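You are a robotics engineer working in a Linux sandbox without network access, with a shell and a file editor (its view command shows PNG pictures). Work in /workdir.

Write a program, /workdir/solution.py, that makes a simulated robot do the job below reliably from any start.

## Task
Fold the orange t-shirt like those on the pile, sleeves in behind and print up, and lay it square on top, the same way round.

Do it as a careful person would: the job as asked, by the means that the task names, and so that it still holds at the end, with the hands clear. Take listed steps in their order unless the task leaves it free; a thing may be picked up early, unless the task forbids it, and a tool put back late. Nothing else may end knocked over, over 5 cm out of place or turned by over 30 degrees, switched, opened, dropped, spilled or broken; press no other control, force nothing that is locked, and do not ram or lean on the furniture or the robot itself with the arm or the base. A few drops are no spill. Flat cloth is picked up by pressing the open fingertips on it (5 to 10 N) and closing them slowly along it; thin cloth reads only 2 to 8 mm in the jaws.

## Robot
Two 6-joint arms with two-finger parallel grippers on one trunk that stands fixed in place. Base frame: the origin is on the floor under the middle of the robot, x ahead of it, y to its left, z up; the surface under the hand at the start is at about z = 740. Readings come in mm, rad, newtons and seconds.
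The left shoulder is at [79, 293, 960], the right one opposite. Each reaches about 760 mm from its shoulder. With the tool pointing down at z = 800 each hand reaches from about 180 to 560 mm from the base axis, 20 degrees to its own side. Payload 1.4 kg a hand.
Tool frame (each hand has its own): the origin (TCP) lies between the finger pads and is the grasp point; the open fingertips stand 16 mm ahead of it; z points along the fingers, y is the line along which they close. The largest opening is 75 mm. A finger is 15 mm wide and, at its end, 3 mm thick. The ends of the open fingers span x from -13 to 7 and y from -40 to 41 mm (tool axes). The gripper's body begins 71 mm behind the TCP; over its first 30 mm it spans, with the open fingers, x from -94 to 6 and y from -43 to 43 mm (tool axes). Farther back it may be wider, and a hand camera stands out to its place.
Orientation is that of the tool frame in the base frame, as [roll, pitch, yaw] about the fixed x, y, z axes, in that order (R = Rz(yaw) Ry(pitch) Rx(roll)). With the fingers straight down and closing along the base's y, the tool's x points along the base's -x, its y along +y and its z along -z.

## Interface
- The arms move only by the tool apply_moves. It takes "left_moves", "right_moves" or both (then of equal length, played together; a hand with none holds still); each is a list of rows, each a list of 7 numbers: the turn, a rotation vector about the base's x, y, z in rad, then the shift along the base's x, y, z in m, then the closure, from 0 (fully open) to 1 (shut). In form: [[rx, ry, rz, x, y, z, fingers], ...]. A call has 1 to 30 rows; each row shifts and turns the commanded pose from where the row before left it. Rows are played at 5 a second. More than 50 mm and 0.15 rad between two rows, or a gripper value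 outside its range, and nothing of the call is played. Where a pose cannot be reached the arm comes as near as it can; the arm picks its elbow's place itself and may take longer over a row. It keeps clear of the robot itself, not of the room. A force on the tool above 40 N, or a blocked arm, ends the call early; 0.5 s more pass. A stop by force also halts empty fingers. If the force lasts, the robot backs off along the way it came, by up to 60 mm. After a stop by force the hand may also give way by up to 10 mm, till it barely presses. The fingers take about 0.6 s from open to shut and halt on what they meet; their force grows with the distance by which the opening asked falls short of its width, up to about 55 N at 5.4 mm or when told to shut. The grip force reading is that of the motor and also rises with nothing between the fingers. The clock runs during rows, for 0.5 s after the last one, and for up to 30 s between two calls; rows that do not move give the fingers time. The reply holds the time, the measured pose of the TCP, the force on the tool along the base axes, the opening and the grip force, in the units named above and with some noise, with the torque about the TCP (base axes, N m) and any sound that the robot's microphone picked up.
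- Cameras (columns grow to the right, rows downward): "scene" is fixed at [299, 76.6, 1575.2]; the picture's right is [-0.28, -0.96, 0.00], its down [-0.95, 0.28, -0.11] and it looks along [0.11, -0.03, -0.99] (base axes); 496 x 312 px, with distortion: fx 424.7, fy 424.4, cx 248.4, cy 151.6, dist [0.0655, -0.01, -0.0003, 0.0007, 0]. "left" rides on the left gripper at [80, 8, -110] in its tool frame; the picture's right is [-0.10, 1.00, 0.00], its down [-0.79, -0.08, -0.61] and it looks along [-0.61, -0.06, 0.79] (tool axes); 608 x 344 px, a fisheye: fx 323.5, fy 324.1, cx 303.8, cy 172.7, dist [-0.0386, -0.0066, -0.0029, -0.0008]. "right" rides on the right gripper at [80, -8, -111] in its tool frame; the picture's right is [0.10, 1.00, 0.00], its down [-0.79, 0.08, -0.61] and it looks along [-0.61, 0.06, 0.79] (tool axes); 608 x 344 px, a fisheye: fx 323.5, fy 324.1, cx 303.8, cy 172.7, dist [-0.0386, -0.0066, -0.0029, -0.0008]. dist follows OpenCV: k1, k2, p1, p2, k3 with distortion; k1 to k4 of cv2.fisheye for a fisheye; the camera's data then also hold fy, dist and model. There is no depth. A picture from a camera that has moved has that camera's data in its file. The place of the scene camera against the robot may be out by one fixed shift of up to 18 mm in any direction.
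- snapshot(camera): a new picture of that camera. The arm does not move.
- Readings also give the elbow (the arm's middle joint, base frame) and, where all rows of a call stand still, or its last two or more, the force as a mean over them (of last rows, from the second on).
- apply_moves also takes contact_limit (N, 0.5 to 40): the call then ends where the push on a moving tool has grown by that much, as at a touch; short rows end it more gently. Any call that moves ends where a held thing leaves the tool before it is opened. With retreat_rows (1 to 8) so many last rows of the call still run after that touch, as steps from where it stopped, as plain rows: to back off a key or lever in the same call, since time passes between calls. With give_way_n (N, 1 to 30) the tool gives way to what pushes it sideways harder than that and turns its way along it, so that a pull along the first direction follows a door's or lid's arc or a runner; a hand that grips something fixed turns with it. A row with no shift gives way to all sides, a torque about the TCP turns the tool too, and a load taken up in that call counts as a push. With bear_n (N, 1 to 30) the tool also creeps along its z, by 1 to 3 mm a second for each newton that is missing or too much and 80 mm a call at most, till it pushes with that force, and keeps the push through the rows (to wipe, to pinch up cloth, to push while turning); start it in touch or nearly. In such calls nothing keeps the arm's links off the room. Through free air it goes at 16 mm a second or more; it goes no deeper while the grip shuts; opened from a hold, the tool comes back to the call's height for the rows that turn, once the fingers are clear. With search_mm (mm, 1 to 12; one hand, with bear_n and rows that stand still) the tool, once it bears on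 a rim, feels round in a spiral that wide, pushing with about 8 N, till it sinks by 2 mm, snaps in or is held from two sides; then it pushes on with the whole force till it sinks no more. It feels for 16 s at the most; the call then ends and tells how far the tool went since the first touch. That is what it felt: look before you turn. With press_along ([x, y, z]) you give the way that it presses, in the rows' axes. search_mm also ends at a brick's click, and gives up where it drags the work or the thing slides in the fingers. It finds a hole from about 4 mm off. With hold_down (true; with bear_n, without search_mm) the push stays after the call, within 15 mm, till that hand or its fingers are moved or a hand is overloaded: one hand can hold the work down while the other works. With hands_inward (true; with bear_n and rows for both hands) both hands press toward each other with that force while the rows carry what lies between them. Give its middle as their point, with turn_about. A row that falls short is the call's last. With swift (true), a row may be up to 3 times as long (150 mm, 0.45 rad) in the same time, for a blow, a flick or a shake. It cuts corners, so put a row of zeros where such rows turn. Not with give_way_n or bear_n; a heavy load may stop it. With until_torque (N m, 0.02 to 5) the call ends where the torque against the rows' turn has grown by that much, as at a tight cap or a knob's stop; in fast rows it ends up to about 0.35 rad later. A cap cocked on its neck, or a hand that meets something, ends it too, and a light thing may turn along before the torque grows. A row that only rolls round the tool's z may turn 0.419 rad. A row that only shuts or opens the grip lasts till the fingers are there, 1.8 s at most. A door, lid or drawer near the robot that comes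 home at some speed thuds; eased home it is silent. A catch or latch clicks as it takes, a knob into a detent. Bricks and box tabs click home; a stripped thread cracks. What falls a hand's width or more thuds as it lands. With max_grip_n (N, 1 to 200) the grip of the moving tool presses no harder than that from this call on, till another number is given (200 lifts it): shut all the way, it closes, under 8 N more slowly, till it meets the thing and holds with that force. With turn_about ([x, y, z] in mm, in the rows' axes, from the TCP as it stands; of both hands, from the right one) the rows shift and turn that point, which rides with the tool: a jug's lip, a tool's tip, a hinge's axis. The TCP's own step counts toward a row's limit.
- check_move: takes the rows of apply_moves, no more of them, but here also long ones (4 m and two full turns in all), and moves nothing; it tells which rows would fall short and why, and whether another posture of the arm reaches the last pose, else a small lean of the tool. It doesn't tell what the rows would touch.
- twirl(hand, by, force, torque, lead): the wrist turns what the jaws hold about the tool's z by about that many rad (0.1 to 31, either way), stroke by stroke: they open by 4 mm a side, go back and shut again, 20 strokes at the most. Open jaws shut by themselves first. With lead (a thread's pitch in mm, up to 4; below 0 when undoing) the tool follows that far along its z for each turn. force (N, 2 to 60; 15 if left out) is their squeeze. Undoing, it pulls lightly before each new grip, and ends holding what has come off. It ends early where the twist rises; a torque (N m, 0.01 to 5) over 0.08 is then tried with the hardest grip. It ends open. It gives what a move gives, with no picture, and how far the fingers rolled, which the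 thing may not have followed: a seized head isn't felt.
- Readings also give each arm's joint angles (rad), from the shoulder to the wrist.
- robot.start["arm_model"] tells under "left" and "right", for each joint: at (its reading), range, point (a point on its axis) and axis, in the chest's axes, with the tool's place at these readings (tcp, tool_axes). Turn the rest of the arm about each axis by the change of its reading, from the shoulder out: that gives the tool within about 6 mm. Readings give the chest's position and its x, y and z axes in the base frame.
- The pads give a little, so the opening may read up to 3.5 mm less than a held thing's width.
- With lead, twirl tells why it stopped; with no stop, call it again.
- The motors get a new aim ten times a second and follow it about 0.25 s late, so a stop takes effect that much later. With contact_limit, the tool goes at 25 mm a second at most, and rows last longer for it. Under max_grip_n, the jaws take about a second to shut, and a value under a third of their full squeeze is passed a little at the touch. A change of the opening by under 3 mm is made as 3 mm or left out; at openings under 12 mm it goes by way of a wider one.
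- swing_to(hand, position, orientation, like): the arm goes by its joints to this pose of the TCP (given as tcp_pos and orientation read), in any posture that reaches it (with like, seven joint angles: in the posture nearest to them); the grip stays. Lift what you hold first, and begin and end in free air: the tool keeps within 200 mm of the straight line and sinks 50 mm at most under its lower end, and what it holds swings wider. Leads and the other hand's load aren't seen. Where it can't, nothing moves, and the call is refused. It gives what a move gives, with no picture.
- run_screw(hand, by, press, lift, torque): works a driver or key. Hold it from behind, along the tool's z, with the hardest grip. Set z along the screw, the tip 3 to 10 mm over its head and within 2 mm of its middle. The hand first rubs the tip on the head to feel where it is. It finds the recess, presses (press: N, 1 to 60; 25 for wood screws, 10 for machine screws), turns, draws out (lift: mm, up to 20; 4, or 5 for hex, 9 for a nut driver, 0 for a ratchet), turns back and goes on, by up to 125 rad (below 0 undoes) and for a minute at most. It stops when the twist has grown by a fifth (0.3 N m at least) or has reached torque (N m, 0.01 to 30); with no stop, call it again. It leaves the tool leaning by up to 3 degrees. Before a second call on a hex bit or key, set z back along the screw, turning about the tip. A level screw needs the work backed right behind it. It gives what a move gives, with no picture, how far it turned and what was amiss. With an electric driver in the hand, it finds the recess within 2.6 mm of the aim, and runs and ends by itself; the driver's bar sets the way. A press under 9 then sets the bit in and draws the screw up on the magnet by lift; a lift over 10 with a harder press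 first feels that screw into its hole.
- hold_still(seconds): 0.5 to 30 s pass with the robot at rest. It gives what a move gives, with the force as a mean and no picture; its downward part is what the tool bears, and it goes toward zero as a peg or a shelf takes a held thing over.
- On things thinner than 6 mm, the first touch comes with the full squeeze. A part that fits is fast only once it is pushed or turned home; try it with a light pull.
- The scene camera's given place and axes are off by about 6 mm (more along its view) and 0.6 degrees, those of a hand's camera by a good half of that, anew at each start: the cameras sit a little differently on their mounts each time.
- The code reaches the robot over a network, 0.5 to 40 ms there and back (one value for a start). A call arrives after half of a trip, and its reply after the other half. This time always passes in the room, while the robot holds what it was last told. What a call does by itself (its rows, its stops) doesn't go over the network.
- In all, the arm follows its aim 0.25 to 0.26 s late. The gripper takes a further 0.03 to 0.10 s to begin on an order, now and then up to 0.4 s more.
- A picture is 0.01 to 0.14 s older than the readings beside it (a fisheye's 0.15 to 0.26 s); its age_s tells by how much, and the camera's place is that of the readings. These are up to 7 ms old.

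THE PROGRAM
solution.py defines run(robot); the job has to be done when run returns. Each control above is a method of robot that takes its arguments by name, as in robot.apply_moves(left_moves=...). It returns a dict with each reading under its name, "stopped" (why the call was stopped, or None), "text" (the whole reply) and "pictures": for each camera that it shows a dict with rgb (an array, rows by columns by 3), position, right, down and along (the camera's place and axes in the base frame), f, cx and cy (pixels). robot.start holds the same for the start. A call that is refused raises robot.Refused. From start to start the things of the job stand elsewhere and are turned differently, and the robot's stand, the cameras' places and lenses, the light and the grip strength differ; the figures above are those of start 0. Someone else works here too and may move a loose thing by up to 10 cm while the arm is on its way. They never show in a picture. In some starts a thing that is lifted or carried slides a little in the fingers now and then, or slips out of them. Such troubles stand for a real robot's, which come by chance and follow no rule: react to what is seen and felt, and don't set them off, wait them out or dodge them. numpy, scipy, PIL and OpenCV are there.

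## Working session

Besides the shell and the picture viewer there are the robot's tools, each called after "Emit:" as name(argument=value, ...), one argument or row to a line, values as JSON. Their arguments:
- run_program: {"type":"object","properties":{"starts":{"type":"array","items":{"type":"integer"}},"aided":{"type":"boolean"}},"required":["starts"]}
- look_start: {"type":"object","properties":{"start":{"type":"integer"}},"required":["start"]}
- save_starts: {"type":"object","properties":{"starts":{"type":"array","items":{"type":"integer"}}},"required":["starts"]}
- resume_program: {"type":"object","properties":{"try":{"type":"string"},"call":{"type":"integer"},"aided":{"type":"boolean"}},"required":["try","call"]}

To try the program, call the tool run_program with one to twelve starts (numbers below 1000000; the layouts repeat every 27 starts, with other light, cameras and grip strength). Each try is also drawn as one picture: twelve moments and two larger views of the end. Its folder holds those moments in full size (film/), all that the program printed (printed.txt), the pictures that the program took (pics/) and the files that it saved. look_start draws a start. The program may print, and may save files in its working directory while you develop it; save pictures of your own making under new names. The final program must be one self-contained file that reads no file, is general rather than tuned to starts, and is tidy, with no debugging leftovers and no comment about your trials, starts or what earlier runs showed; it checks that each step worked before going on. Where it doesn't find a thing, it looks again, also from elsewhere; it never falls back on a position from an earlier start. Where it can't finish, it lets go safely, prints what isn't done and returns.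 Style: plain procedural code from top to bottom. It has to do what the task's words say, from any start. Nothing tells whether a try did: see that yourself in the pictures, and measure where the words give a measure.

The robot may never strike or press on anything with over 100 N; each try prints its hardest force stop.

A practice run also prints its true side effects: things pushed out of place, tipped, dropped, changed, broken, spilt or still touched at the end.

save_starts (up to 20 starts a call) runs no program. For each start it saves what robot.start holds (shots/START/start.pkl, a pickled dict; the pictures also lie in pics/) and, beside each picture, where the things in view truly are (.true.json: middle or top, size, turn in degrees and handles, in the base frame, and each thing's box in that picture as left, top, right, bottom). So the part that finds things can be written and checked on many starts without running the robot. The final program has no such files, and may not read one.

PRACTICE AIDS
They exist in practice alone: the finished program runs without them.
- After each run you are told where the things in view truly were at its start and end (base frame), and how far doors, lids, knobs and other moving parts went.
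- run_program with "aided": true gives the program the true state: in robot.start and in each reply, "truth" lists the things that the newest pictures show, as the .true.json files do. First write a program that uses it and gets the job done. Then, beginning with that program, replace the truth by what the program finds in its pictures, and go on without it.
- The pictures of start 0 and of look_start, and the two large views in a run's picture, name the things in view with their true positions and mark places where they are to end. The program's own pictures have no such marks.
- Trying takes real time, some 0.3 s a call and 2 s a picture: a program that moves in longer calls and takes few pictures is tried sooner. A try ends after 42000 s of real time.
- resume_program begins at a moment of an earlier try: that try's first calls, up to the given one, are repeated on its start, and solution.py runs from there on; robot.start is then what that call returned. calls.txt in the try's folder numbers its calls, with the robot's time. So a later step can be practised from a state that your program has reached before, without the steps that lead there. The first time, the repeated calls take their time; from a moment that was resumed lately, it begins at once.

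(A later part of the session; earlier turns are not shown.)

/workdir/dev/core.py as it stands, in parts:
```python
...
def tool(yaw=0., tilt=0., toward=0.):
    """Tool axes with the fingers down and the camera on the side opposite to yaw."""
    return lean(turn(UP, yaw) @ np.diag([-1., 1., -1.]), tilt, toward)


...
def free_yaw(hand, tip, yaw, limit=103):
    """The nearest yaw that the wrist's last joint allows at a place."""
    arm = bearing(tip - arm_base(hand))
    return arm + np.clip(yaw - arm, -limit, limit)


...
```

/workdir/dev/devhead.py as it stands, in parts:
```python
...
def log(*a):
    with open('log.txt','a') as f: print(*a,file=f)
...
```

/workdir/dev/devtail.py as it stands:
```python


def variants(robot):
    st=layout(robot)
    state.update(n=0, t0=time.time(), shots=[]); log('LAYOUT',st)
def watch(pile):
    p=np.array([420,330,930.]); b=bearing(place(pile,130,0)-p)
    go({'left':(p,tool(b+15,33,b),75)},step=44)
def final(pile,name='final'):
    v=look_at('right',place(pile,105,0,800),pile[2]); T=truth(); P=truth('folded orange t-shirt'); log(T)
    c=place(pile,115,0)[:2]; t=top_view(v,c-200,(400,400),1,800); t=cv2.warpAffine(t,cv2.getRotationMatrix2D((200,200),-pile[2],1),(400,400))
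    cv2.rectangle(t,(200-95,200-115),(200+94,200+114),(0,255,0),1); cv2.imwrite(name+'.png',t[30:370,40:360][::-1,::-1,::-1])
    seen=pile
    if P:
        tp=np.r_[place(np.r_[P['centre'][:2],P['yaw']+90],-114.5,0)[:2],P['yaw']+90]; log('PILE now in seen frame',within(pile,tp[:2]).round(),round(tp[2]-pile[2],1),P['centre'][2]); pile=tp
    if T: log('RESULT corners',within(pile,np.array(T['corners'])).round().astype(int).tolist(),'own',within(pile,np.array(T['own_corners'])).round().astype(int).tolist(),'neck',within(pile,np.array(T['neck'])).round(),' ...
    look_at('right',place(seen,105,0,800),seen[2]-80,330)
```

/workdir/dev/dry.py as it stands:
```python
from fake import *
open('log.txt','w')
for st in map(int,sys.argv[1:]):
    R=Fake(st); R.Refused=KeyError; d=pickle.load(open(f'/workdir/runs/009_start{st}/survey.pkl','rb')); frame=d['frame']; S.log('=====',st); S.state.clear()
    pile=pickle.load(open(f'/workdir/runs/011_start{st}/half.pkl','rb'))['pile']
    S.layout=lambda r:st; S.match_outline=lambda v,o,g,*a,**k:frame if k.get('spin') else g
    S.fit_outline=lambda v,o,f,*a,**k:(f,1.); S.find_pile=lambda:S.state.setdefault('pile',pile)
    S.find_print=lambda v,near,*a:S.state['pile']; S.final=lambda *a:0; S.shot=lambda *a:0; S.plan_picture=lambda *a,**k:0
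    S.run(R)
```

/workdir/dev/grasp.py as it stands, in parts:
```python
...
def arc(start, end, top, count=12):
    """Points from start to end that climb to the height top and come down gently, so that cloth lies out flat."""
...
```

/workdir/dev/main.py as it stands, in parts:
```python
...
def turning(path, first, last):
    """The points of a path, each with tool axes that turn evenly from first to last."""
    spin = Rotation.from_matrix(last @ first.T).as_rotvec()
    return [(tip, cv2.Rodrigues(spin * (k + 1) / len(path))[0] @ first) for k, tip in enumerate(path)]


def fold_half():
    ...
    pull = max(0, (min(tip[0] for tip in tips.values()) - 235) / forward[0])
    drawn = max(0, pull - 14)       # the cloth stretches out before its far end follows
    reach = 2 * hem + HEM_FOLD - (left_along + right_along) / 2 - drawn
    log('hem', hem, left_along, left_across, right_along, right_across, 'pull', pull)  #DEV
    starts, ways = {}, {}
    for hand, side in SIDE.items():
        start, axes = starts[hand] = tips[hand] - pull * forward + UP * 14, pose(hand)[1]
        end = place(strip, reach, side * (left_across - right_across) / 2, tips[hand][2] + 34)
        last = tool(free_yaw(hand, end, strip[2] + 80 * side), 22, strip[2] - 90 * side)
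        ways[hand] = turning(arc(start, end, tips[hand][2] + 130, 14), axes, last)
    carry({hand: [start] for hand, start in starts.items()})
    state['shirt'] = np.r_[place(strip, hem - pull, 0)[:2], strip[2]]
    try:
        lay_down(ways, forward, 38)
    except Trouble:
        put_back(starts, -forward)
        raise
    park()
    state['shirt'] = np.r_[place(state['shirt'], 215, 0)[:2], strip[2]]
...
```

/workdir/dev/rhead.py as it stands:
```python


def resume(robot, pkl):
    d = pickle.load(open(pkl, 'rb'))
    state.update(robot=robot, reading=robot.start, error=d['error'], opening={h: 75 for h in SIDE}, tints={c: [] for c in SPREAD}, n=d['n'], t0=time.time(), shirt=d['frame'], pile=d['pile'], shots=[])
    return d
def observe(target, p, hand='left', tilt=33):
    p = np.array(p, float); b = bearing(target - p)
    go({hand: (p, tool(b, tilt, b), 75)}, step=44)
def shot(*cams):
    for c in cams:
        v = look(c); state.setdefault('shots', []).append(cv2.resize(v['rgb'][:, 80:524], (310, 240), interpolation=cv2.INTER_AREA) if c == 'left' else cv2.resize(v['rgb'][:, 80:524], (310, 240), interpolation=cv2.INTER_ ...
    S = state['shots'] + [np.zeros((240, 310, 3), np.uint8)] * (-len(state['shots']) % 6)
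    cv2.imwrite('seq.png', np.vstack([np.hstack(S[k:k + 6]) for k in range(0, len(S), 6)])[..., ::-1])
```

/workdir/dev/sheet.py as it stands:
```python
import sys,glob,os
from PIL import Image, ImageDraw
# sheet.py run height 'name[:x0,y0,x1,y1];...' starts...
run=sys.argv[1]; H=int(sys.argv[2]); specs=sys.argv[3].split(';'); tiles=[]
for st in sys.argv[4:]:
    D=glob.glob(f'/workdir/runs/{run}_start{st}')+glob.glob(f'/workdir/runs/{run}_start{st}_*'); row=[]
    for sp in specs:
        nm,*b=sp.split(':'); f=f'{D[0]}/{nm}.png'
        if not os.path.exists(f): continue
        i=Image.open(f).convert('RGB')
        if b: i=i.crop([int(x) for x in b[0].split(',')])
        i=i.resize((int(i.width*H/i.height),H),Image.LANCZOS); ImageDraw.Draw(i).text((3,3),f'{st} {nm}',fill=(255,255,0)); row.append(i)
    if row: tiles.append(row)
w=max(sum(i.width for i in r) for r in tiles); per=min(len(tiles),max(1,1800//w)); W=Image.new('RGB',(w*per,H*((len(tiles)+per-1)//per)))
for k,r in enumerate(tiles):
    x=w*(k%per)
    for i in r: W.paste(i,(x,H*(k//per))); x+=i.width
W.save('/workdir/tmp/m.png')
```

```bash
cd /workdir/dev; cat > hem3.py <<'EOF'
import sys,re,ast,glob,numpy as np
np.set_printoptions(precision=0,suppress=True,linewidth=200)
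rows={'l':[],'r':[]}
for D in sorted(sum((glob.glob(f'/workdir/runs/{r}_start*') for r in sys.argv[1:]),[])):
    X=open(D+'/log.txt').read()
    if 'STEP turning' not in X or X.count('STEP folding the shirt in half')>1: continue
    H=X.split('STEP folding the shirt in half')[1].split('STEP turning')[0]
    m=np.array(re.findall(r'-?\d+\.?\d*',re.search('MEASURE.*',H)[0]),float)
    a=np.radians(m[2]); R=np.array([[np.cos(a),-np.sin(a)],[np.sin(a),np.cos(a)]]); w=lambda p:((np.array(p)[...,:2]-m[:2])@R)
    T=[ast.literal_eval(l) for l in X.split('STEP turning')[1].split('\n') if l.startswith('{')][0]
    Tm=[ast.literal_eval(l) for l in H.split('\n') if l.startswith('{')][-1]
    o1=w(T['own_corners'][:2]); om=w(Tm['own_corners'][:2])
    L=[l for l in H.split('\n') if ' lay_down ' in l][1]
    s=D[-12:]+re.search(r'LAYOUT (\d+)',X)[1].rjust(3)
    for k,h in enumerate('rl'):
        p,e,t=re.search(r'\|%s \[(.*?)\] e=\[(.*?)\] re=\d+ tilt=(\d+)'%h,L).groups(); p=np.array(p.split(),float); e=np.array(e.split(),float)
        s+=f' | {h} end {w(p)} z{p[2]:.0f} e {e[:2]@R} tilt {t} held-corner {om[k]-w(p)} z{Tm["own_corners"][k][2]-p[2]:.0f} landed {o1[k]-w(p-e)}'
        rows[h].append([int(t),(e[:2]@R)[0],(om[k]-w(p))[0],(o1[k]-w(p-e))[0],m[1],m[2],(p-e)[0]])
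    print(s)
np.set_printoptions(precision=2)
for h in 'rl':
    A=np.array(rows[h]); print(h,'tilt,e,heldcorner,landed,y,yaw,x',A.mean(0),A.std(0),np.corrcoef(A.T)[3],np.polyfit(A[:,0],A[:,3],1))
A=np.array(rows['l']+rows['r']); print(np.polyfit(A[:,0],A[:,3],1),np.corrcoef(A.T)[3])
EOF
python3 hem3.py 037 038 039
```

```text
037_start243  0 | r end [288. -76.] z777 e [0. 1.] tilt 29 held-corner [ 1. 10.] z5 landed [44.  7.] | l end [287.  76.] z784 e [-2.  0.] tilt 24 held-corner [  9. -33.] z-9 landed [ 41. -28.]
037_start244  1 | r end [352. -84.] z781 e [-0. -2.] tilt 24 held-corner [-6. 13.] z3 landed [42. 11.] | l end [353.  82.] z786 e [ 1. -1.] tilt 24 held-corner [-2. -3.] z-12 landed [41. -8.]
037_start246  3 | r end [339. -74.] z786 e [-1.  1.] tilt 23 held-corner [3. 8.] z0 landed [47.  3.] | l end [338.  75.] z776 e [-2.  1.] tilt 30 held-corner [  6. -34.] z-1 landed [ 43. -21.]
037_start247  4 | r end [353. -83.] z775 e [-1. -0.] tilt 23 held-corner [-4. 18.] z10 landed [45. 16.] | l end [353.  82.] z787 e [-1. -0.] tilt 23 held-corner [  0. -10.] z-13 landed [23. -3.]
037_start249  6 | r end [339. -63.] z773 e [-3.  1.] tilt 38 held-corner [2. 9.] z4 landed [31.  5.] | l end [341.  64.] z784 e [-0. -1.] tilt 22 held-corner [-2. -6.] z-5 landed [28. -1.]
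037_start250  7 | r end [287. -66.] z784 e [-1. -1.] tilt 26 held-corner [ 2. 12.] z-7 landed [35. -0.] | l end [291.  64.] z785 e [ 3. -1.] tilt 28 held-corner [-8. -4.] z-8 landed [19.  2.]
037_start251  8 | r end [353. -70.] z788 e [-1.  2.] tilt 23 held-corner [3. 8.] z-10 landed [60. -1.] | l end [353.  75.] z781 e [-1.  3.] tilt 23 held-corner [ 1. -7.] z7 landed [43. -5.]
037_start252  9 | r end [339. -67.] z775 e [ 2. -1.] tilt 34 held-corner [-9.  3.] z5 landed [44. -4.] | l end [337.  64.] z786 e [ 0. -2.] tilt 22 held-corner [ -2. -11.] z-15 landed [49. -5.]
037_start253 10 | r end [307. -70.] z776 e [-4.  2.] tilt 36 held-corner [2. 4.] z1 landed [45. -0.] | l end [311.  68.] z783 e [ 1. -3.] tilt 23 held-corner [ 2. -2.] z-5 landed [50.  3.]
037_start254 11 | r end [364. -66.] z787 e [2. 3.] tilt 29 held-corner [-9.  5.] z-3 landed [55.  8.] | l end [361.  71.] z781 e [-1.  1.] tilt 28 held-corner [-8. -6.] z-7 landed [23.  3.]
037_start255 12 | r end [320. -69.] z782 e [-2.  1.] tilt 26 held-corner [-0.  2.] z-3 landed [42.  4.] | l end [318.  72.] z779 e [-3.  1.] tilt 30 held-corner [6. 2.] z-8 landed [17. 11.]
037_start256 13 | r end [356. -70.] z780 e [-2.  0.] tilt 24 held-corner [-3.  1.] z5 landed [46. -2.] | l end [356.  69.] z782 e [-1. -2.] tilt 24 held-corner [5. 1.] z0 landed [59.  1.]
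038_start270  0 | r end [287. -89.] z776 e [-1.  1.] tilt 28 held-corner [ 2. 15.] z19 landed [30. 29.] | l end [285.  92.] z785 e [-3.  2.] tilt 23 held-corner [  3. -15.] z-13 landed [ 39. -10.]
038_start271  1 | r end [358. -69.] z787 e [ 2. -0.] tilt 27 held-corner [-1.  8.] z-1 landed [44.  1.] | l end [354.  72.] z779 e [-3.  3.] tilt 25 held-corner [ 5. -0.] z3 landed [45.  5.]
038_start273  3 | r end [338. -72.] z780 e [1. 2.] tilt 22 held-corner [-2. 11.] z5 landed [41.  4.] | l end [338.  75.] z785 e [ 1. -1.] tilt 30 held-corner [-4. -7.] z-4 landed [31. -2.]
038_start274  4 | r end [356. -77.] z778 e [-0.  1.] tilt 23 held-corner [-0. 13.] z-1 landed [53. 25.] | l end [356.  80.] z786 e [-0.  2.] tilt 24 held-corner [ 4. -3.] z-9 landed [34. -1.]
038_start276  6 | r end [333. -75.] z775 e [ 3. -1.] tilt 35 held-corner [-8.  9.] z4 landed [30.  9.] | l end [333.  71.] z783 e [ 3. -2.] tilt 22 held-corner [-17.  -9.] z-2 landed [30. -6.]
038_start277  7 | r end [282. -65.] z785 e [-1. -1.] tilt 25 held-corner [-12.  44.] z-4 landed [48. 34.] | l end [287.  64.] z784 e [3. 0.] tilt 26 held-corner [-3.  6.] z-7 landed [31. 12.]
038_start278  8 | r end [355. -70.] z786 e [-0.  3.] tilt 23 held-corner [5. 9.] z-4 landed [48. 21.] | l end [353.  73.] z775 e [-2.  1.] tilt 24 held-corner [5. 3.] z5 landed [31.  9.]
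038_start279  9 | r end [329. -69.] z774 e [-3.  1.] tilt 31 held-corner [-12.   4.] z6 landed [24.  1.] | l end [331.  65.] z783 e [-0. -4.] tilt 22 held-corner [-14.  -4.] z-8 landed [ 16. -13.]
038_start280 10 | r end [311. -67.] z776 e [0. 1.] tilt 35 held-corner [-0.  2.] z3 landed [37. -4.] | l end [313.  65.] z788 e [ 2. -4.] tilt 22 held-corner [ -1. -16.] z-18 landed [ 36. -12.]
038_start281 11 | r end [360. -74.] z784 e [-0.  1.] tilt 26 held-corner [ 4. 11.] z-8 landed [67.  9.] | l end [361.  74.] z777 e [ 1. -1.] tilt 28 held-corner [ -2. -13.] z3 landed [ 48. -11.]
038_start282 12 | r end [322. -74.] z782 e [ 1. -1.] tilt 25 held-corner [ 0. 25.] z-11 landed [65. 17.] | l end [321.  70.] z782 e [ 1. -3.] tilt 31 held-corner [  2. -11.] z-11 landed [31. -7.]
038_start283 13 | r end [357. -69.] z782 e [1. 2.] tilt 25 held-corner [-6. -2.] z1 landed [57. -6.] | l end [352.  68.] z779 e [-4. -2.] tilt 24 held-corner [1. 1.] z-1 landed [57. -2.]
039_start297  0 | r end [291. -69.] z777 e [-1.  2.] tilt 30 held-corner [5. 8.] z5 landed [52. 12.] | l end [288.  72.] z778 e [-3.  0.] tilt 23 held-corner [ 1. -9.] z-1 landed [31. -2.]
039_start298  1 | r end [343. -80.] z782 e [-1. -1.] tilt 25 held-corner [4. 9.] z-1 landed [39.  8.] | l end [343.  79.] z786 e [-0. -1.] tilt 24 held-corner [  5. -12.] z-7 landed [36. -7.]
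039_start300  3 | r end [341. -77.] z782 e [-2.  1.] tilt 23 held-corner [ 3. 14.] z-3 landed [41.  7.] | l end [342.  77.] z777 e [-1. -0.] tilt 30 held-corner [-0. -7.] z-3 landed [36. -6.]
039_start301  4 | r end [342. -71.] z786 e [-0.  3.] tilt 23 held-corner [-4.  3.] z-4 landed [41.  6.] | l end [339.  75.] z778 e [-3.  1.] tilt 22 held-corner [-2. -6.] z2 landed [26. -2.]
039_start303  6 | r end [337. -66.] z780 e [2. 3.] tilt 37 held-corner [-12.  24.] z1 landed [29. 24.] | l end [337.  67.] z786 e [ 2. -1.] tilt 22 held-corner [-14.  -0.] z-5 landed [22.  6.]
039_start304  7 | r end [293. -70.] z779 e [-1. -1.] tilt 25 held-corner [-6. 21.] z0 landed [42. 18.] | l end [293.  67.] z781 e [-1. -1.] tilt 28 held-corner [2. 7.] z-13 landed [17.  9.]
039_start305  8 | r end [344. -67.] z785 e [2. 3.] tilt 23 held-corner [ 2. -1.] z-2 landed [47.  9.] | l end [338.  71.] z779 e [-4.  1.] tilt 23 held-corner [ -3. -16.] z-8 landed [15. -6.]
039_start306  9 | r end [343. -66.] z780 e [0. 1.] tilt 35 held-corner [ 1. -0.] z1 landed [43. -4.] | l end [341.  67.] z779 e [-0. -1.] tilt 23 held-corner [  3. -17.] z-7 landed [ 52. -14.]
039_start307 10 | r end [317. -71.] z778 e [-1.  1.] tilt 36 held-corner [0. 1.] z4 landed [38. -2.] | l end [319.  70.] z780 e [ 2. -2.] tilt 22 held-corner [  1. -14.] z-4 landed [41. -2.]
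039_start308 11 | r end [350. -68.] z790 e [-0.  2.] tilt 28 held-corner [-5.  6.] z-6 landed [57. 13.] | l end [355.  70.] z785 e [5. 2.] tilt 27 held-corner [ 4. -4.] z-10 landed [33.  3.]
039_start309 12 | r end [323. -70.] z780 e [-1. -1.] tilt 25 held-corner [3. 3.] z2 landed [43.  1.] | l end [325.  68.] z781 e [0. 0.] tilt 32 held-corner [-4. -9.] z-7 landed [25. -6.]
039_start310 13 | r end [346. -72.] z775 e [-3.  1.] tilt 23 held-corner [ 8. -1.] z9 landed [50.  1.] | l end [352.  68.] z783 e [ 3. -5.] tilt 23 held-corner [  9. -12.] z-4 landed [ 66. -18.]
r tilt,e,heldcorner,landed,y,yaw,x [ 27.58  -0.35  -1.39  44.55   7.01   1.46 582.67] [ 4.89  1.58  5.19  9.61 87.47 10.01 18.72] [-0.45  0.13  0.26  1.    0.32 -0.42 -0.49] [-0.89 69.19]
l tilt,e,heldcorner,landed,y,yaw,x [ 25.03  -0.25  -0.27  35.13   7.01   1.46 579.17] [ 3.06  2.17  5.95 12.58 87.47 10.01 16.22] [-0.22  0.07  0.51  1.   -0.62  0.49 -0.56] [-0.91 57.94]
[-0.49 52.7 ] [-0.17  0.07  0.34  1.   -0.19  0.09 -0.43]
```

```bash
cd /workdir/dev; python3 - <<'EOF'
s=open('hem3.py').read()
s=s.replace("rows[h].append([int(t),","sd=1 if h=='l' else -1; arm=np.degrees(np.arctan2(p[1]-300*sd,p[0]-60)); rel=sd*(arm+np.clip(m[2]+80*sd-arm,-103,103)-m[2]); far=np.hypot(p[1]-300*sd,p[0]-60); ex[h].append([rel,far,sd*(m[2]-arm),p[2],(o1[k]-w(p-e))[0]])\n        rows[h].append([int(t),").replace("rows={","ex={'l':[],'r':[]};rows={").replace("    print(s)\n","")
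s+='''
for h in 'l','r','lr':
    A=np.array(sum((ex[x] for x in h),[])); print(h,'rel far armangle z',A.mean(0),A.std(0),np.corrcoef(A.T)[-1])
    for cols in [0],[1],[2],[2,3],[0,2],[1,2]:
        M=np.c_[np.ones(len(A)),A[:,cols]-A[:,cols].mean(0)]; c=np.linalg.lstsq(M,A[:,-1],rcond=None)[0]; print('   ',cols,c,(A[:,-1]-M@c).std().round(1))
'''
open('hem4.py','w').write(s)
EOF
python3 hem4.py 037 038 039
```

```text
r tilt,e,heldcorner,landed,y,yaw,x [ 27.58  -0.35  -1.39  44.55   7.01   1.46 582.67] [ 4.89  1.58  5.19  9.61 87.47 10.01 18.72] [-0.45  0.13  0.26  1.    0.32 -0.42 -0.49] [-0.89 69.19]
l tilt,e,heldcorner,landed,y,yaw,x [ 25.03  -0.25  -0.27  35.13   7.01   1.46 579.17] [ 3.06  2.17  5.95 12.58 87.47 10.01 16.22] [-0.22  0.07  0.51  1.   -0.62  0.49 -0.56] [-0.91 57.94]
[-0.49 52.7 ] [-0.17  0.07  0.34  1.   -0.19  0.09 -0.43]
l rel far armangle z [ 74.29 563.97  23.78 782.03  35.13] [ 8.04 19.79 12.74  3.39 12.58] [-0.67  0.19  0.6  -0.08  1.  ]
    [0] [35.13 -1.05] 9.3
    [1] [35.13  0.12] 12.4
    [2] [35.13  0.59] 10.1
    [2, 3] [35.13  0.62 -0.72] 9.8
    [0, 2] [35.13 -1.13 -0.05] 9.3
    [1, 2] [35.13  0.07  0.58] 10.0
r rel far armangle z [ 74.43 578.73  23.44 780.64  44.55] [ 6.9  28.32 12.54  4.47  9.61] [-0.59 -0.18  0.38  0.51  1.  ]
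    [0] [44.55 -0.82] 7.8
    [1] [44.55 -0.06] 9.5
    [2] [44.55  0.29] 8.9
    [2, 3] [44.55  0.09  0.95] 8.2
    [0, 2] [44.55 -1.56 -0.46] 7.3
    [1, 2] [44.55 -0.07  0.31] 8.6
lr rel far armangle z [ 74.36 571.35  23.61 781.33  39.84] [ 7.49 25.52 12.64  4.02 12.15] [-0.58  0.11  0.46  0.12  1.  ]
    [0] [39.84 -0.95] 9.9
    [1] [39.84  0.05] 12.1
    [2] [39.84  0.44] 10.8
    [2, 3] [39.84  0.47 -0.25] 10.8
    [0, 2] [39.84 -1.4  -0.3 ] 9.7
    [1, 2] [39.84  0.03  0.43] 10.8
```

```bash
cd /workdir/dev; python3 - <<'EOF'
m=open('main.py').read()
old='''        last = tool(free_yaw(hand, end, strip[2] + 80 * side), 22, strip[2] - 90 * side)
        ways[hand] = turning(arc(start, end, tips[hand][2] + 130, 14), axes, last)
'''
new='''        yaw = free_yaw(hand, end, strip[2] + 80 * side)
        end += (.9 * (abs(yaw - strip[2]) - 74) + 5 * side) * forward       # skewed fingers stroke the hem farther
        ways[hand] = turning(arc(start, end, tips[hand][2] + 130, 14), axes, tool(yaw, 22, strip[2] - 90 * side))
'''
assert old in m
open('main.py','w').write(m.replace(old,new))
EOF
sh mk.sh core.py grasp.py main.py devtail.py rhead.py; python3 dry.py 0 1 3 4 6 7 8 9 10 11 12; grep -n '??\|TROUBLE\|=====' /workdir/tmp/dry/log.txt | head -40; awk '/STEP laying/{f=1} /STEP putting/{f=0} f' /workdir/tmp/dry/log.txt | grep -v 'creep\|!! $\|clasp\|touch_down\|offset\|held' | sed -n 7,22p
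```

```text
The shirt lies folded on the pile.
The shirt lies folded on the pile.
The shirt lies folded on the pile.
The shirt lies folded on the pile.
The shirt lies folded on the pile.
The shirt lies folded on the pile.
The shirt lies folded on the pile.
The shirt lies folded on the pile.
The shirt lies folded on the pile.
The shirt lies folded on the pile.
The shirt lies folded on the pile.
1:===== 0
370:===== 1
735:===== 3
1104:===== 4
1484:===== 6
1887:===== 7
2252:===== 8
2636:===== 9
3007:===== 10
3376:===== 11
3741:===== 12
pinch [342.4 196.2   9. ] {'left': array([160.,  51.]), 'right': array([160., -51.])}
 c151 lay_on_pile t=185/6 |l [556 281 811] e=[0 0 0] re=0 tilt=43 op=3 |r [572 181 811] e=[0 0 0] re=0 tilt=50 op=3
 c153 lay_on_pile t=187/6 |l [516 275 944] e=[0 0 0] re=0 tilt=26 op=3 |r [532 175 944] e=[0 0 0] re=0 tilt=55 op=3
 c154 lay_on_pile t=190/7 |l [293 240 944] e=[0 0 0] re=0 tilt=26 op=3 |r [309 140 944] e=[0 0 0] re=0 tilt=26 op=3
 c156 lay_on_pile t=192/7 |l [469 267 768] e=[0 0 0] re=0 tilt=26 op=3 |r [485 168 768] e=[0 0 0] re=0 tilt=40 op=3
 c157 lay_on_pile t=193/7 |l [517 275 768] e=[0 0 0] re=0 tilt=26 op=3 |r [533 175 768] e=[0 0 0] re=0 tilt=48 op=3
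TRIAL None
MEASURE [367.1 200.2   9. ] 229 189
pinch left [160.  51.] [517. 275. 768.] [160.  51.]
pinch right [160. -51.] [533. 175. 768.] [160. -51.]
KEEP trial call 159
 c160 lay_on_pile t=196/7 |l [458 266 992] e=[0 0 0] re=0 tilt=26 op=3 |r [474 166 992] e=[0 0 0] re=0 tilt=51 op=3
 c161 lay_on_pile t=199/8 |l [ 245 -108  992] e=[0 0 0] re=0 tilt=26 op=3 |r [ 271 -205  992] e=[0 0 0] re=0 tilt=26 op=3
None
TOP None
KEEP hang call 162
```

Emit:
run_program(
  starts=[324,325,327,328,330,331,332,333,334,335,336,337],
  aided=true,
)

```text
start 324: the program ran to its end; ended at 305 s after 253 calls; force stops 0; side effects: none; picture: runs/040_start324/film.png
truly, at the start (base frame, mm): orange t-shirt middle [529.0, -1.0, 742.0], its own corners (two of the hem, then the upper outer ends) [[313.0, -188.0, 742.0], [284.0, 144.0, 742.0], [621.0, 260.0, 743.0], [666.0, -242.0, 743.0]], the middle of its top edge [731.0, 17.0, 742.0], 100% lying open; folded orange t-shirt middle [452.0, -438.0, 771.0], turned -90.0 degrees; folded orange t-shirt middle [462.0, -435.0, 750.0], turned -93.0 degrees
truly, at the end (base frame, mm): orange t-shirt middle [439.0, -440.0, 794.0], its own corners (two of the hem, then the upper outer ends) [[538.0, -376.0, 788.0], [530.0, -526.0, 789.0], [465.0, -415.0, 787.0], [452.0, -468.0, 791.0]], the middle of its top edge [548.0, -435.0, 788.0], 28% lying open; folded orange t-shirt middle [460.0, -438.0, 771.0], turned -91.0 degrees; folded orange t-shirt middle [472.0, -439.0, 750.0], turned -92.0 degrees
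The shirt lies folded on the pile.

start 325: the program ran to its end; ended at 309 s after 255 calls; force stops 0; side effects: none; picture: runs/040_start325/film.png
truly, at the start (base frame, mm): orange t-shirt middle [456.0, -15.0, 742.0], its own corners (two of the hem, then the upper outer ends) [[227.0, -185.0, 742.0], [222.0, 148.0, 742.0], [567.0, 239.0, 743.0], [574.0, -266.0, 743.0]], the middle of its top edge [659.0, -12.0, 742.0], 100% lying open; folded orange t-shirt middle [452.0, -388.0, 771.0], turned -83.0 degrees; folded orange t-shirt middle [464.0, -379.0, 750.0], turned -86.0 degrees
truly, at the end (base frame, mm): orange t-shirt middle [431.0, -397.0, 794.0], its own corners (two of the hem, then the upper outer ends) [[526.0, -320.0, 791.0], [515.0, -437.0, 792.0], [439.0, -364.0, 787.0], [453.0, -428.0, 791.0]], the middle of its top edge [540.0, -394.0, 783.0], 27% lying open; folded orange t-shirt middle [452.0, -393.0, 771.0], turned -85.0 degrees; folded orange t-shirt middle [465.0, -388.0, 750.0], turned -86.0 degrees
The shirt lies folded on the pile.

start 327: the program ran to its end; ended at 296 s after 239 calls; force stops 0; side effects: none; picture: runs/040_start327/film.png
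truly, at the start (base frame, mm): orange t-shirt middle [475.0, -42.0, 742.0], its own corners (two of the hem, then the upper outer ends) [[223.0, -175.0, 742.0], [268.0, 155.0, 742.0], [623.0, 193.0, 743.0], [554.0, -307.0, 743.0]], the middle of its top edge [676.0, -69.0, 742.0], 100% lying open; folded orange t-shirt middle [448.0, -455.0, 771.0], turned -102.0 degrees; folded orange t-shirt middle [458.0, -456.0, 750.0], turned -105.0 degrees
truly, at the end (base frame, mm): orange t-shirt middle [413.0, -455.0, 789.0], its own corners (two of the hem, then the upper outer ends) [[526.0, -397.0, 789.0], [496.0, -543.0, 788.0], [437.0, -433.0, 786.0], [399.0, -483.0, 792.0]], the middle of its top edge [519.0, -463.0, 790.0], 26% lying open; folded orange t-shirt middle [476.0, -460.0, 771.0], turned -101.0 degrees; folded orange t-shirt middle [463.0, -464.0, 750.0], turned -104.0 degrees
The shirt lies folded on the pile.

start 328: the program ran to its end; ended at 371 s after 313 calls; force stops 0; side effects: none; picture: runs/040_start328/film.png
truly, at the start (base frame, mm): orange t-shirt middle [440.0, 63.0, 742.0], its own corners (two of the hem, then the upper outer ends) [[203.0, -96.0, 742.0], [214.0, 237.0, 742.0], [563.0, 312.0, 743.0], [547.0, -193.0, 743.0]], the middle of its top edge [643.0, 57.0, 742.0], 100% lying open; folded orange t-shirt middle [333.0, -307.0, 771.0], turned -114.0 degrees; folded orange t-shirt middle [342.0, -303.0, 750.0], turned -117.0 degrees
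truly, at the end (base frame, mm): orange t-shirt middle [331.0, -306.0, 796.0], its own corners (two of the hem, then the upper outer ends) [[418.0, -356.0, 792.0], [326.0, -434.0, 791.0], [373.0, -308.0, 789.0], [321.0, -296.0, 794.0]], the middle of its top edge [391.0, -362.0, 816.0], 28% lying open; folded orange t-shirt middle [339.0, -338.0, 771.0], turned -149.0 degrees; folded orange t-shirt middle [340.0, -336.0, 750.0], turned -142.0 degrees
The shirt lies folded on the pile.

start 330: the program ran to its end; ended at 356 s after 289 calls; force stops 0; side effects: none; picture: runs/040_start330/film.png
truly, at the start (base frame, mm): orange t-shirt middle [473.0, 43.0, 742.0], its own corners (two of the hem, then the upper outer ends) [[268.0, -156.0, 742.0], [220.0, 174.0, 742.0], [550.0, 309.0, 743.0], [624.0, -190.0, 743.0]], the middle of its top edge [674.0, 73.0, 742.0], 100% lying open; folded orange t-shirt middle [395.0, -462.0, 771.0], turned -58.0 degrees; folded orange t-shirt middle [401.0, -457.0, 750.0], turned -61.0 degrees
truly, at the end (base frame, mm): orange t-shirt middle [371.0, -475.0, 795.0], its own corners (two of the hem, then the upper outer ends) [[423.0, -362.0, 789.0], [497.0, -481.0, 791.0], [379.0, -459.0, 786.0], [380.0, -486.0, 805.0]], the middle of its top edge [460.0, -423.0, 789.0], 27% lying open; folded orange t-shirt middle [397.0, -465.0, 771.0], turned -54.0 degrees; folded orange t-shirt middle [399.0, -462.0, 750.0], turned -58.0 degrees
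The shirt lies folded on the pile.

start 331: the program ran to its end; ended at 307 s after 249 calls; force stops 0; side effects: none; picture: runs/040_start331/film.png
truly, at the start (base frame, mm): orange t-shirt middle [524.0, 19.0, 742.0], its own corners (two of the hem, then the upper outer ends) [[275.0, -120.0, 742.0], [313.0, 211.0, 742.0], [667.0, 257.0, 743.0], [610.0, -244.0, 743.0]], the middle of its top edge [726.0, -4.0, 742.0], 100% lying open; folded orange t-shirt middle [420.0, -399.0, 771.0], turned -101.0 degrees; folded orange t-shirt middle [430.0, -401.0, 750.0], turned -103.0 degrees
truly, at the end (base frame, mm): orange t-shirt middle [390.0, -390.0, 801.0], its own corners (two of the hem, then the upper outer ends) [[388.0, -375.0, 783.0], [480.0, -479.0, 790.0], [418.0, -357.0, 790.0], [393.0, -390.0, 815.0]], the middle of its top edge [507.0, -404.0, 783.0], 24% lying open; folded orange t-shirt middle [414.0, -399.0, 771.0], turned -106.0 degrees; folded orange t-shirt middle [422.0, -402.0, 750.0], turned -103.0 degrees
The shirt lies folded on the pile.

start 332: the program ran to its end; ended at 359 s after 302 calls; force stops 0; side effects: none; picture: runs/040_start332/film.png
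truly, at the start (base frame, mm): orange t-shirt middle [449.0, 44.0, 742.0], its own corners (two of the hem, then the upper outer ends) [[194.0, -84.0, 742.0], [246.0, 245.0, 742.0], [602.0, 275.0, 743.0], [523.0, -223.0, 743.0]], the middle of its top edge [649.0, 12.0, 742.0], 100% lying open; folded orange t-shirt middle [354.0, -437.0, 771.0], turned -69.0 degrees; folded orange t-shirt middle [362.0, -428.0, 750.0], turned -72.0 degrees
truly, at the end (base frame, mm): orange t-shirt middle [327.0, -446.0, 794.0], its own corners (two of the hem, then the upper outer ends) [[397.0, -351.0, 787.0], [433.0, -499.0, 789.0], [334.0, -415.0, 786.0], [322.0, -462.0, 795.0]], the middle of its top edge [429.0, -416.0, 788.0], 27% lying open; folded orange t-shirt middle [377.0, -433.0, 771.0], turned -73.0 degrees; folded orange t-shirt middle [364.0, -433.0, 750.0], turned -72.0 degrees
Trouble in leaving the shirt square on the pile: its print does not show the right way round
Trouble in leaving the shirt square on the pile: its print does not show the right way round
Trouble in leaving the shirt square on the pile: its print does not show the right way round
Not done: leaving the shirt square on the pile

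start 333: the program ran to its end; ended at 300 s after 246 calls; force stops 0; side effects: none; picture: runs/040_start333/film.png
truly, at the start (base frame, mm): orange t-shirt middle [486.0, 3.0, 742.0], its own corners (two of the hem, then the upper outer ends) [[311.0, -223.0, 742.0], [217.0, 97.0, 742.0], [524.0, 277.0, 743.0], [668.0, -207.0, 743.0]], the middle of its top edge [680.0, 60.0, 742.0], 100% lying open; folded orange t-shirt middle [433.0, -415.0, 771.0], turned -73.0 degrees; folded orange t-shirt middle [442.0, -404.0, 750.0], turned -76.0 degrees
truly, at the end (base frame, mm): orange t-shirt middle [411.0, -418.0, 791.0], its own corners (two of the hem, then the upper outer ends) [[494.0, -318.0, 787.0], [527.0, -477.0, 789.0], [425.0, -390.0, 787.0], [422.0, -433.0, 791.0]], the middle of its top edge [512.0, -395.0, 790.0], 29% lying open; folded orange t-shirt middle [427.0, -435.0, 771.0], turned -73.0 degrees; folded orange t-shirt middle [432.0, -420.0, 750.0], turned -73.0 degrees
The shirt lies folded on the pile.

start 334: the program ran to its end; ended at 285 s after 233 calls; force stops 0; side effects: none; picture: runs/040_start334/film.png
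truly, at the start (base frame, mm): orange t-shirt middle [513.0, 11.0, 742.0], its own corners (two of the hem, then the upper outer ends) [[337.0, -214.0, 742.0], [244.0, 106.0, 742.0], [553.0, 285.0, 743.0], [693.0, -200.0, 743.0]], the middle of its top edge [708.0, 67.0, 742.0], 100% lying open; folded orange t-shirt middle [450.0, -448.0, 771.0], turned -98.0 degrees; folded orange t-shirt middle [460.0, -452.0, 750.0], turned -101.0 degrees
truly, at the end (base frame, mm): orange t-shirt middle [423.0, -444.0, 793.0], its own corners (two of the hem, then the upper outer ends) [[533.0, -381.0, 788.0], [500.0, -533.0, 789.0], [455.0, -424.0, 787.0], [441.0, -477.0, 791.0]], the middle of its top edge [529.0, -468.0, 788.0], 29% lying open; folded orange t-shirt middle [453.0, -449.0, 771.0], turned -104.0 degrees; folded orange t-shirt middle [453.0, -455.0, 750.0], turned -101.0 degrees
The shirt lies folded on the pile.

start 335: the program ran to its end; ended at 309 s after 244 calls; force stops 0; side effects: none; picture: runs/040_start335/film.png
truly, at the start (base frame, mm): orange t-shirt middle [453.0, 130.0, 742.0], its own corners (two of the hem, then the upper outer ends) [[197.0, 4.0, 742.0], [252.0, 333.0, 742.0], [608.0, 360.0, 743.0], [524.0, -138.0, 743.0]], the middle of its top edge [653.0, 96.0, 742.0], 100% lying open; folded orange t-shirt middle [461.0, -357.0, 771.0], turned -104.0 degrees; folded orange t-shirt middle [470.0, -357.0, 750.0], turned -107.0 degrees
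truly, at the end (base frame, mm): orange t-shirt middle [447.0, -356.0, 793.0], its own corners (two of the hem, then the upper outer ends) [[566.0, -304.0, 789.0], [521.0, -430.0, 787.0], [447.0, -325.0, 786.0], [461.0, -394.0, 793.0]], the middle of its top edge [554.0, -371.0, 791.0], 27% lying open; folded orange t-shirt middle [491.0, -359.0, 771.0], turned -107.0 degrees; folded orange t-shirt middle [490.0, -317.0, 750.0], turned -95.0 degrees
The shirt lies folded on the pile.

start 336: the program ran to its end; ended at 304 s after 242 calls; force stops 0; side effects: none; picture: runs/040_start336/film.png
truly, at the start (base frame, mm): orange t-shirt middle [496.0, 42.0, 742.0], its own corners (two of the hem, then the upper outer ends) [[235.0, -74.0, 742.0], [303.0, 252.0, 742.0], [660.0, 266.0, 743.0], [557.0, -229.0, 743.0]], the middle of its top edge [695.0, 1.0, 742.0], 100% lying open; folded orange t-shirt middle [501.0, -375.0, 771.0], turned -96.0 degrees; folded orange t-shirt middle [511.0, -378.0, 750.0], turned -99.0 degrees
truly, at the end (base frame, mm): orange t-shirt middle [476.0, -386.0, 790.0], its own corners (two of the hem, then the upper outer ends) [[577.0, -339.0, 791.0], [549.0, -474.0, 787.0], [500.0, -362.0, 786.0], [489.0, -420.0, 790.0]], the middle of its top edge [588.0, -393.0, 783.0], 27% lying open; folded orange t-shirt middle [529.0, -378.0, 771.0], turned -98.0 degrees; folded orange t-shirt middle [538.0, -386.0, 750.0], turned -99.0 degrees
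The shirt lies folded on the pile.

start 337: the program ran to its end; ended at 303 s after 248 calls; force stops 0; side effects: none; picture: runs/040_start337/film.png
truly, at the start (base frame, mm): orange t-shirt middle [438.0, -129.0, 742.0], its own corners (two of the hem, then the upper outer ends) [[251.0, -344.0, 742.0], [175.0, -19.0, 742.0], [492.0, 143.0, 743.0], [607.0, -348.0, 743.0]], the middle of its top edge [635.0, -82.0, 742.0], 100% lying open; folded orange t-shirt middle [382.0, -509.0, 771.0], turned -82.0 degrees; folded orange t-shirt middle [394.0, -499.0, 750.0], turned -85.0 degrees
truly, at the end (base frame, mm): orange t-shirt middle [348.0, -509.0, 793.0], its own corners (two of the hem, then the upper outer ends) [[447.0, -423.0, 789.0], [454.0, -585.0, 788.0], [364.0, -464.0, 787.0], [354.0, -536.0, 791.0]], the middle of its top edge [451.0, -496.0, 789.0], 28% lying open; folded orange t-shirt middle [378.0, -514.0, 771.0], turned -84.0 degrees; folded orange t-shirt middle [390.0, -509.0, 750.0], turned -86.0 degrees
The shirt lies folded on the pile.
```

```bash
cd /workdir/dev; S="324 325 327 328 330 331 332 333 334 335 336 337"; for s in $S; do echo "== $s"; grep -h 'pinch\|RESULT\|PILE\|TROUBLE\|held.*\[' /workdir/runs/040_start$s/log.txt | cut -c1-200; done; python3 sheet.py 040 225 'turned:0,0,400,400;trial;laid;final' $S
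```

```text
== 324
PILE error -47 -321 -16.5
PILE error -14 -1 2.9
   held left [ 56. -30.] 7.9
   held right [57. 24.] 5.6
pinch [318.4 215.    6.4] {'left': array([176.,  71.]), 'right': array([176., -71.])}
pinch left [176.  71.] [512. 307. 769.] [162.  77.]
pinch right [176. -71.] [526. 169. 769.] [159. -62.]
PILE now in seen frame [9. 0.] -0.9 771.0
RESULT corners [[-6, 95], [-3, -95], [191, -101], [184, 95]] own [[189, 64], [185, -86], [118, 23], [106, -30]] neck [201.   6.] top 824.0
PILE error -60 317 19.4
PILE error -5 9 -0.5
PILE now in seen frame [12. -5.] -1.0 771.0
RESULT corners [[-5, 95], [-3, -95], [192, -102], [187, 93]] own [[191, 63], [186, -87], [119, 23], [107, -30]] neck [202.   5.] top 823.0
== 325
PILE error -11 -287 -4.2
PILE error 7 -3 1.6
   held left [ 55. -30.] 8.7
   held right [62. 18.] 3.2
   held left [ 55. -30.] 8.7
   held right [77. 31.] 4.3
pinch [306.4 226.3   3.1] {'left': array([177.,  59.]), 'right': array([162., -59.])}
pinch left [177.  59.] [507. 296. 770.] [156.  53.]
pinch right [162. -59.] [496. 180. 771.] [153. -64.]
PILE now in seen frame [1. 2.] -0.6 771.0
RESULT corners [[12, 100], [-10, -88], [190, -95], [202, 84]] own [[194, 66], [174, -49], [103, 30], [112, -35]] neck [202.  -9.] top 817.0
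PILE error -4 285 5.8
PILE error 2 -15 -3.4
PILE now in seen frame [-3. 12.] 1.6 771.0
RESULT corners [[12, 101], [-10, -88], [191, -95], [202, 84]] own [[195, 66], [173, -49], [104, 30], [112, -35]] neck [202.  -9.] top 817.0
== 327
PILE error -110 -314 -38.6
PILE error -14 -2 3.7
   held left [ 66. -30.] 4.6
   held right [53. 25.] 4.4
pinch [315.8 207.8   9.2] {'left': array([170.,  60.]), 'right': array([179., -60.])}
pinch left [170.  60.] [499. 297. 770.] [151.  62.]
pinch right [179. -60.] [531. 186. 777.] [162. -54.]
PILE now in seen frame [27.  3.] 0.3 771.0
RESULT corners [[-32, 86], [-34, -103], [159, -92], [151, 90]] own [[151, 73], [150, -76], [71, 19], [43, -37]] neck [157.   7.] top 825.0
PILE error -119 303 42.3
PILE error -18 -10 8.9
PILE now in seen frame [43. 26.] -8.3 771.0
RESULT corners [[-31, -105], [159, -93], [152, 90], [-32, 85]] own [[152, 71], [150, -78], [71, 19], [43, -37]] neck [157.   5.] top 823.0
== 328
PILE error -3 -192 -1.6
PILE error 11 -65 1.6
PILE error 12 -4 1.7
   held left [ 58. -30.] 2.9
   held right [52. 28.] 2.4
   held left [ 69. -36.] 5.5
   held right [70. 28.] 3.4
   held left [ 70. -35.] 5.5
   held right [82. 36.] 4.3
pinch [339.6 205.2  11.5] {'left': array([167.,  49.]), 'right': array([158., -49.])}
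pinch left [167.  49.] [520. 292. 769.] [165.  62.]
pinch right [158. -49.] [530. 198. 774.] [164. -32.]
PILE now in seen frame [1. 0.] -1.7 771.0
RESULT corners [[8, -100], [201, -63], [177, 96], [-7, 93]] own [[171, 49], [193, -57], [107, 43], [71, 8]] neck [153.  36.] top 834.0
PILE error 10 188 3.2
PILE error -33 27 52.6
PILE error 16 1 -26.1
PILE now in seen frame [20. -8.] -8.4 771.0
RESULT corners [[3, -96], [201, -68], [188, 95], [-11, 90]] own [[171, 58], [190, -61], [106, 45], [69, 6]] neck [162.  32.] top 829.0
== 330
PILE error 181 -297 62.8
PILE error -6 -41 11.2
PILE error -6 -1 1.7
   held left [ 59. -31.] 8.3
   held right [62. 20.] 6.5
pinch [326.1 237.    1.5] {'left': array([175.,  65.]), 'right': array([172., -65.])}
pinch left [175.  65.] [525. 308. 769.] [162.  71.]
pinch right [172. -65.] [527. 179. 769.] [166. -58.]
PILE now in seen frame [3. 5.] -0.7 771.0
RESULT corners [[-14, -78], [187, -87], [202, 84], [0, 112]] own [[196, 69], [186, -71], [104, 15], [89, -6]] neck [191.   0.] top 826.0
PILE error 177 301 -61.1
PILE error -1 63 -15.3
PILE error -8 1 0.8
PILE now in seen frame [22.  4.] 3.4 771.0
RESULT corners [[2, 110], [-16, -76], [185, -88], [203, 84]] own [[196, 68], [186, -72], [103, 15], [88, -7]] neck [190.  -3.] top 826.0
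== 331
PILE error -55 -289 -21.6
PILE error 11 -1 2.2
   held left [ 55. -29.] 4.2
   held right [54. 25.] 6.7
pinch [309.5 209.6   9.1] {'left': array([178.,  63.]), 'right': array([178., -63.])}
pinch left [178.  63.] [502. 304. 769.] [157.  90.]
pinch right [178. -63.] [520. 182. 772.] [176. -31.]
PILE now in seen frame [5. 6.] -1.2 771.0
RESULT corners [[-3, 47], [15, -83], [208, -66], [184, 108]] own [[83, 16], [200, -58], [107, 42], [92, 3]] neck [206.  20.] top 841.0
PILE error -44 292 23.7
PILE error 6 2 -1.4
PILE now in seen frame [-3. 12.] -4.1 771.0
RESULT corners [[15, -83], [208, -66], [181, 104], [-1, 49]] own [[83, 16], [200, -59], [107, 41], [92, 3]] neck [205.  21.] top 841.0
== 332
PILE error 133 -276 51.4
PILE error 8 -39 10.1
PILE error 4 2 2.1
   held left [ 57. -39.] 8.0
   held right [56. 20.] 2.7
   held left [ 59. -36.] 8.0
   held right [75. 26.] 6.5
pinch [315.2 223.6   3.1] {'left': array([174.,  55.]), 'right': array([164., -55.])}
pinch left [174.  55.] [513. 291. 770.] [158.  58.]
pinch right [164. -55.] [511. 182. 774.] [149. -50.]
PILE now in seen frame [28.  8.] -5.1 771.0
RESULT corners [[-24, -98], [166, -86], [173, 91], [-17, 92]] own [[159, 71], [149, -79], [80, 30], [55, -11]] neck [170.   1.] top 827.0
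PILE error 137 274 -49.2
PILE error -41 9 58.7
PILE now in seen frame [86. 39.] -62.1 771.0
RESULT corners [[-19, 92], [-24, -99], [165, -88], [168, 96]] own [[158, 73], [149, -79], [79, 30], [53, -12]] neck [169.   1.] top 827.0
TROUBLE its print does not show the right way round
TROUBLE its print does not show the right way round
TROUBLE its print does not show the right way round
== 333
PILE error 74 -295 28.2
PILE error 17 5 1.7
   held left [ 57. -30.] 8.6
   held right [59. 25.] 7.2
pinch [327.8 170.3  11.8] {'left': array([176.,  65.]), 'right': array([175., -65.])}
pinch left [176.  65.] [512. 275. 768.] [159.  72.]
pinch right [175. -65.] [540. 151. 772.] [163. -55.]
PILE now in seen frame [ 8. -3.] -0.7 771.0
RESULT corners [[2, -68], [203, -87], [219, 106], [24, 129]] own [[212, 91], [196, -70], [126, 43], [109, 2]] neck [206.  10.] top 825.0
PILE error 92 291 -26.6
PILE error -6 10 -1.7
PILE now in seen frame [ 10. -24.] 1.5 771.0
RESULT corners [[22, 121], [4, -69], [204, -86], [217, 111]] own [[213, 92], [198, -69], [126, 44], [110, 3]] neck [207.  13.] top 822.0
== 334
PILE error -79 -294 -29.9
PILE error 9 -5 1.8
   held left [ 56. -30.] 7.2
   held right [53. 29.] 8.4
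pinch [317.8 157.3  13.2] {'left': array([177.,  71.]), 'right': array([179., -71.])}
pinch left [177.  71.] [499. 273. 769.] [145.  69.]
pinch right [179. -71.] [534. 139. 773.] [141. -69.]
PILE now in seen frame [13. 12.] -4.8 771.0
RESULT corners [[-16, 89], [-11, -101], [189, -95], [179, 107]] own [[176, 88], [180, -71], [109, 24], [110, -30]] neck [193.   0.] top 824.0
PILE error -68 295 31.8
PILE error -10 9 -2.0
PILE now in seen frame [13.  6.] -5.1 771.0
RESULT corners [[-10, -102], [190, -96], [178, 104], [-16, 88]] own [[176, 85], [180, -70], [110, 25], [110, -30]] neck [193.  -0.] top 824.0
== 335
PILE error -95 -208 -49.1
PILE error 1 -9 2.5
   held left [ 60. -30.] 7.8
   held right [59. 21.] 4.7
pinch [298.  181.2  10.7] {'left': array([174.,  67.]), 'right': array([175., -67.])}
pinch left [174.  67.] [482. 283. 769.] [147.  66.]
pinch right [175. -67.] [508. 155. 769.] [166. -64.]
PILE now in seen frame [22. 21.] -10.5 771.0
RESULT corners [[-27, 79], [-6, -111], [183, -79], [172, 95]] own [[172, 78], [165, -55], [65, 23], [99, -38]] neck [180.  12.] top 821.0
PILE error -87 203 51.6
PILE error -8 5 23.8
PILE now in seen frame [50. 41.] -26.7 771.0
RESULT corners [[-8, -117], [182, -84], [169, 91], [-30, 74]] own [[170, 75], [164, -59], [62, 20], [96, -42]] neck [178.   7.] top 821.0
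== 336
PILE error -86 -232 -40.5
PILE error -1 -6 2.7
   held left [ 60. -30.] 8.6
   held right [54. 28.] 8.1
pinch [306.1 183.4  12.5] {'left': array([174.,  61.]), 'right': array([178., -61.])}
pinch left [174.  61.] [488. 287. 769.] [157.  62.]
pinch right [178. -61.] [521. 170. 774.] [154. -60.]
PILE now in seen frame [28.  3.] 0.3 771.0
RESULT corners [[-19, 84], [-34, -104], [155, -105], [165, 86]] own [[157, 47], [146, -91], [84, 13], [81, -45]] neck [175.  -7.] top 822.0
PILE error -82 226 43.3
PILE error 3 -7 0.9
PILE now in seen frame [24. 15.] -3.3 771.0
RESULT corners [[-33, -109], [156, -107], [164, 85], [-22, 80]] own [[157, 45], [148, -92], [84, 12], [81, -47]] neck [175.  -7.] top 822.0
== 337
PILE error 79 -375 23.9
PILE error 11 -21 3.8
   held left [ 61. -31.] 7.2
   held right [57. 25.] 7.2
pinch [317.3 175.6   9.8] {'left': array([173.,  59.]), 'right': array([176., -59.])}
pinch left [173.  59.] [504. 268. 771.] [152.  64.]
pinch right [176. -59.] [526. 156. 774.] [148. -51.]
PILE now in seen frame [13. -1.] -0.8 771.0
RESULT corners [[-11, -85], [189, -95], [197, 99], [-8, 106]] own [[193, 81], [182, -79], [106, 50], [87, -19]] neck [189.  10.] top 823.0
PILE error 81 351 -20.1
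PILE error -16 -1 2.5
PILE now in seen frame [21.  3.] -3.4 771.0
RESULT corners [[-7, 105], [-11, -84], [189, -94], [197, 101]] own [[193, 83], [183, -79], [106, 51], [88, -19]] neck [189.  10.] top 822.0
```

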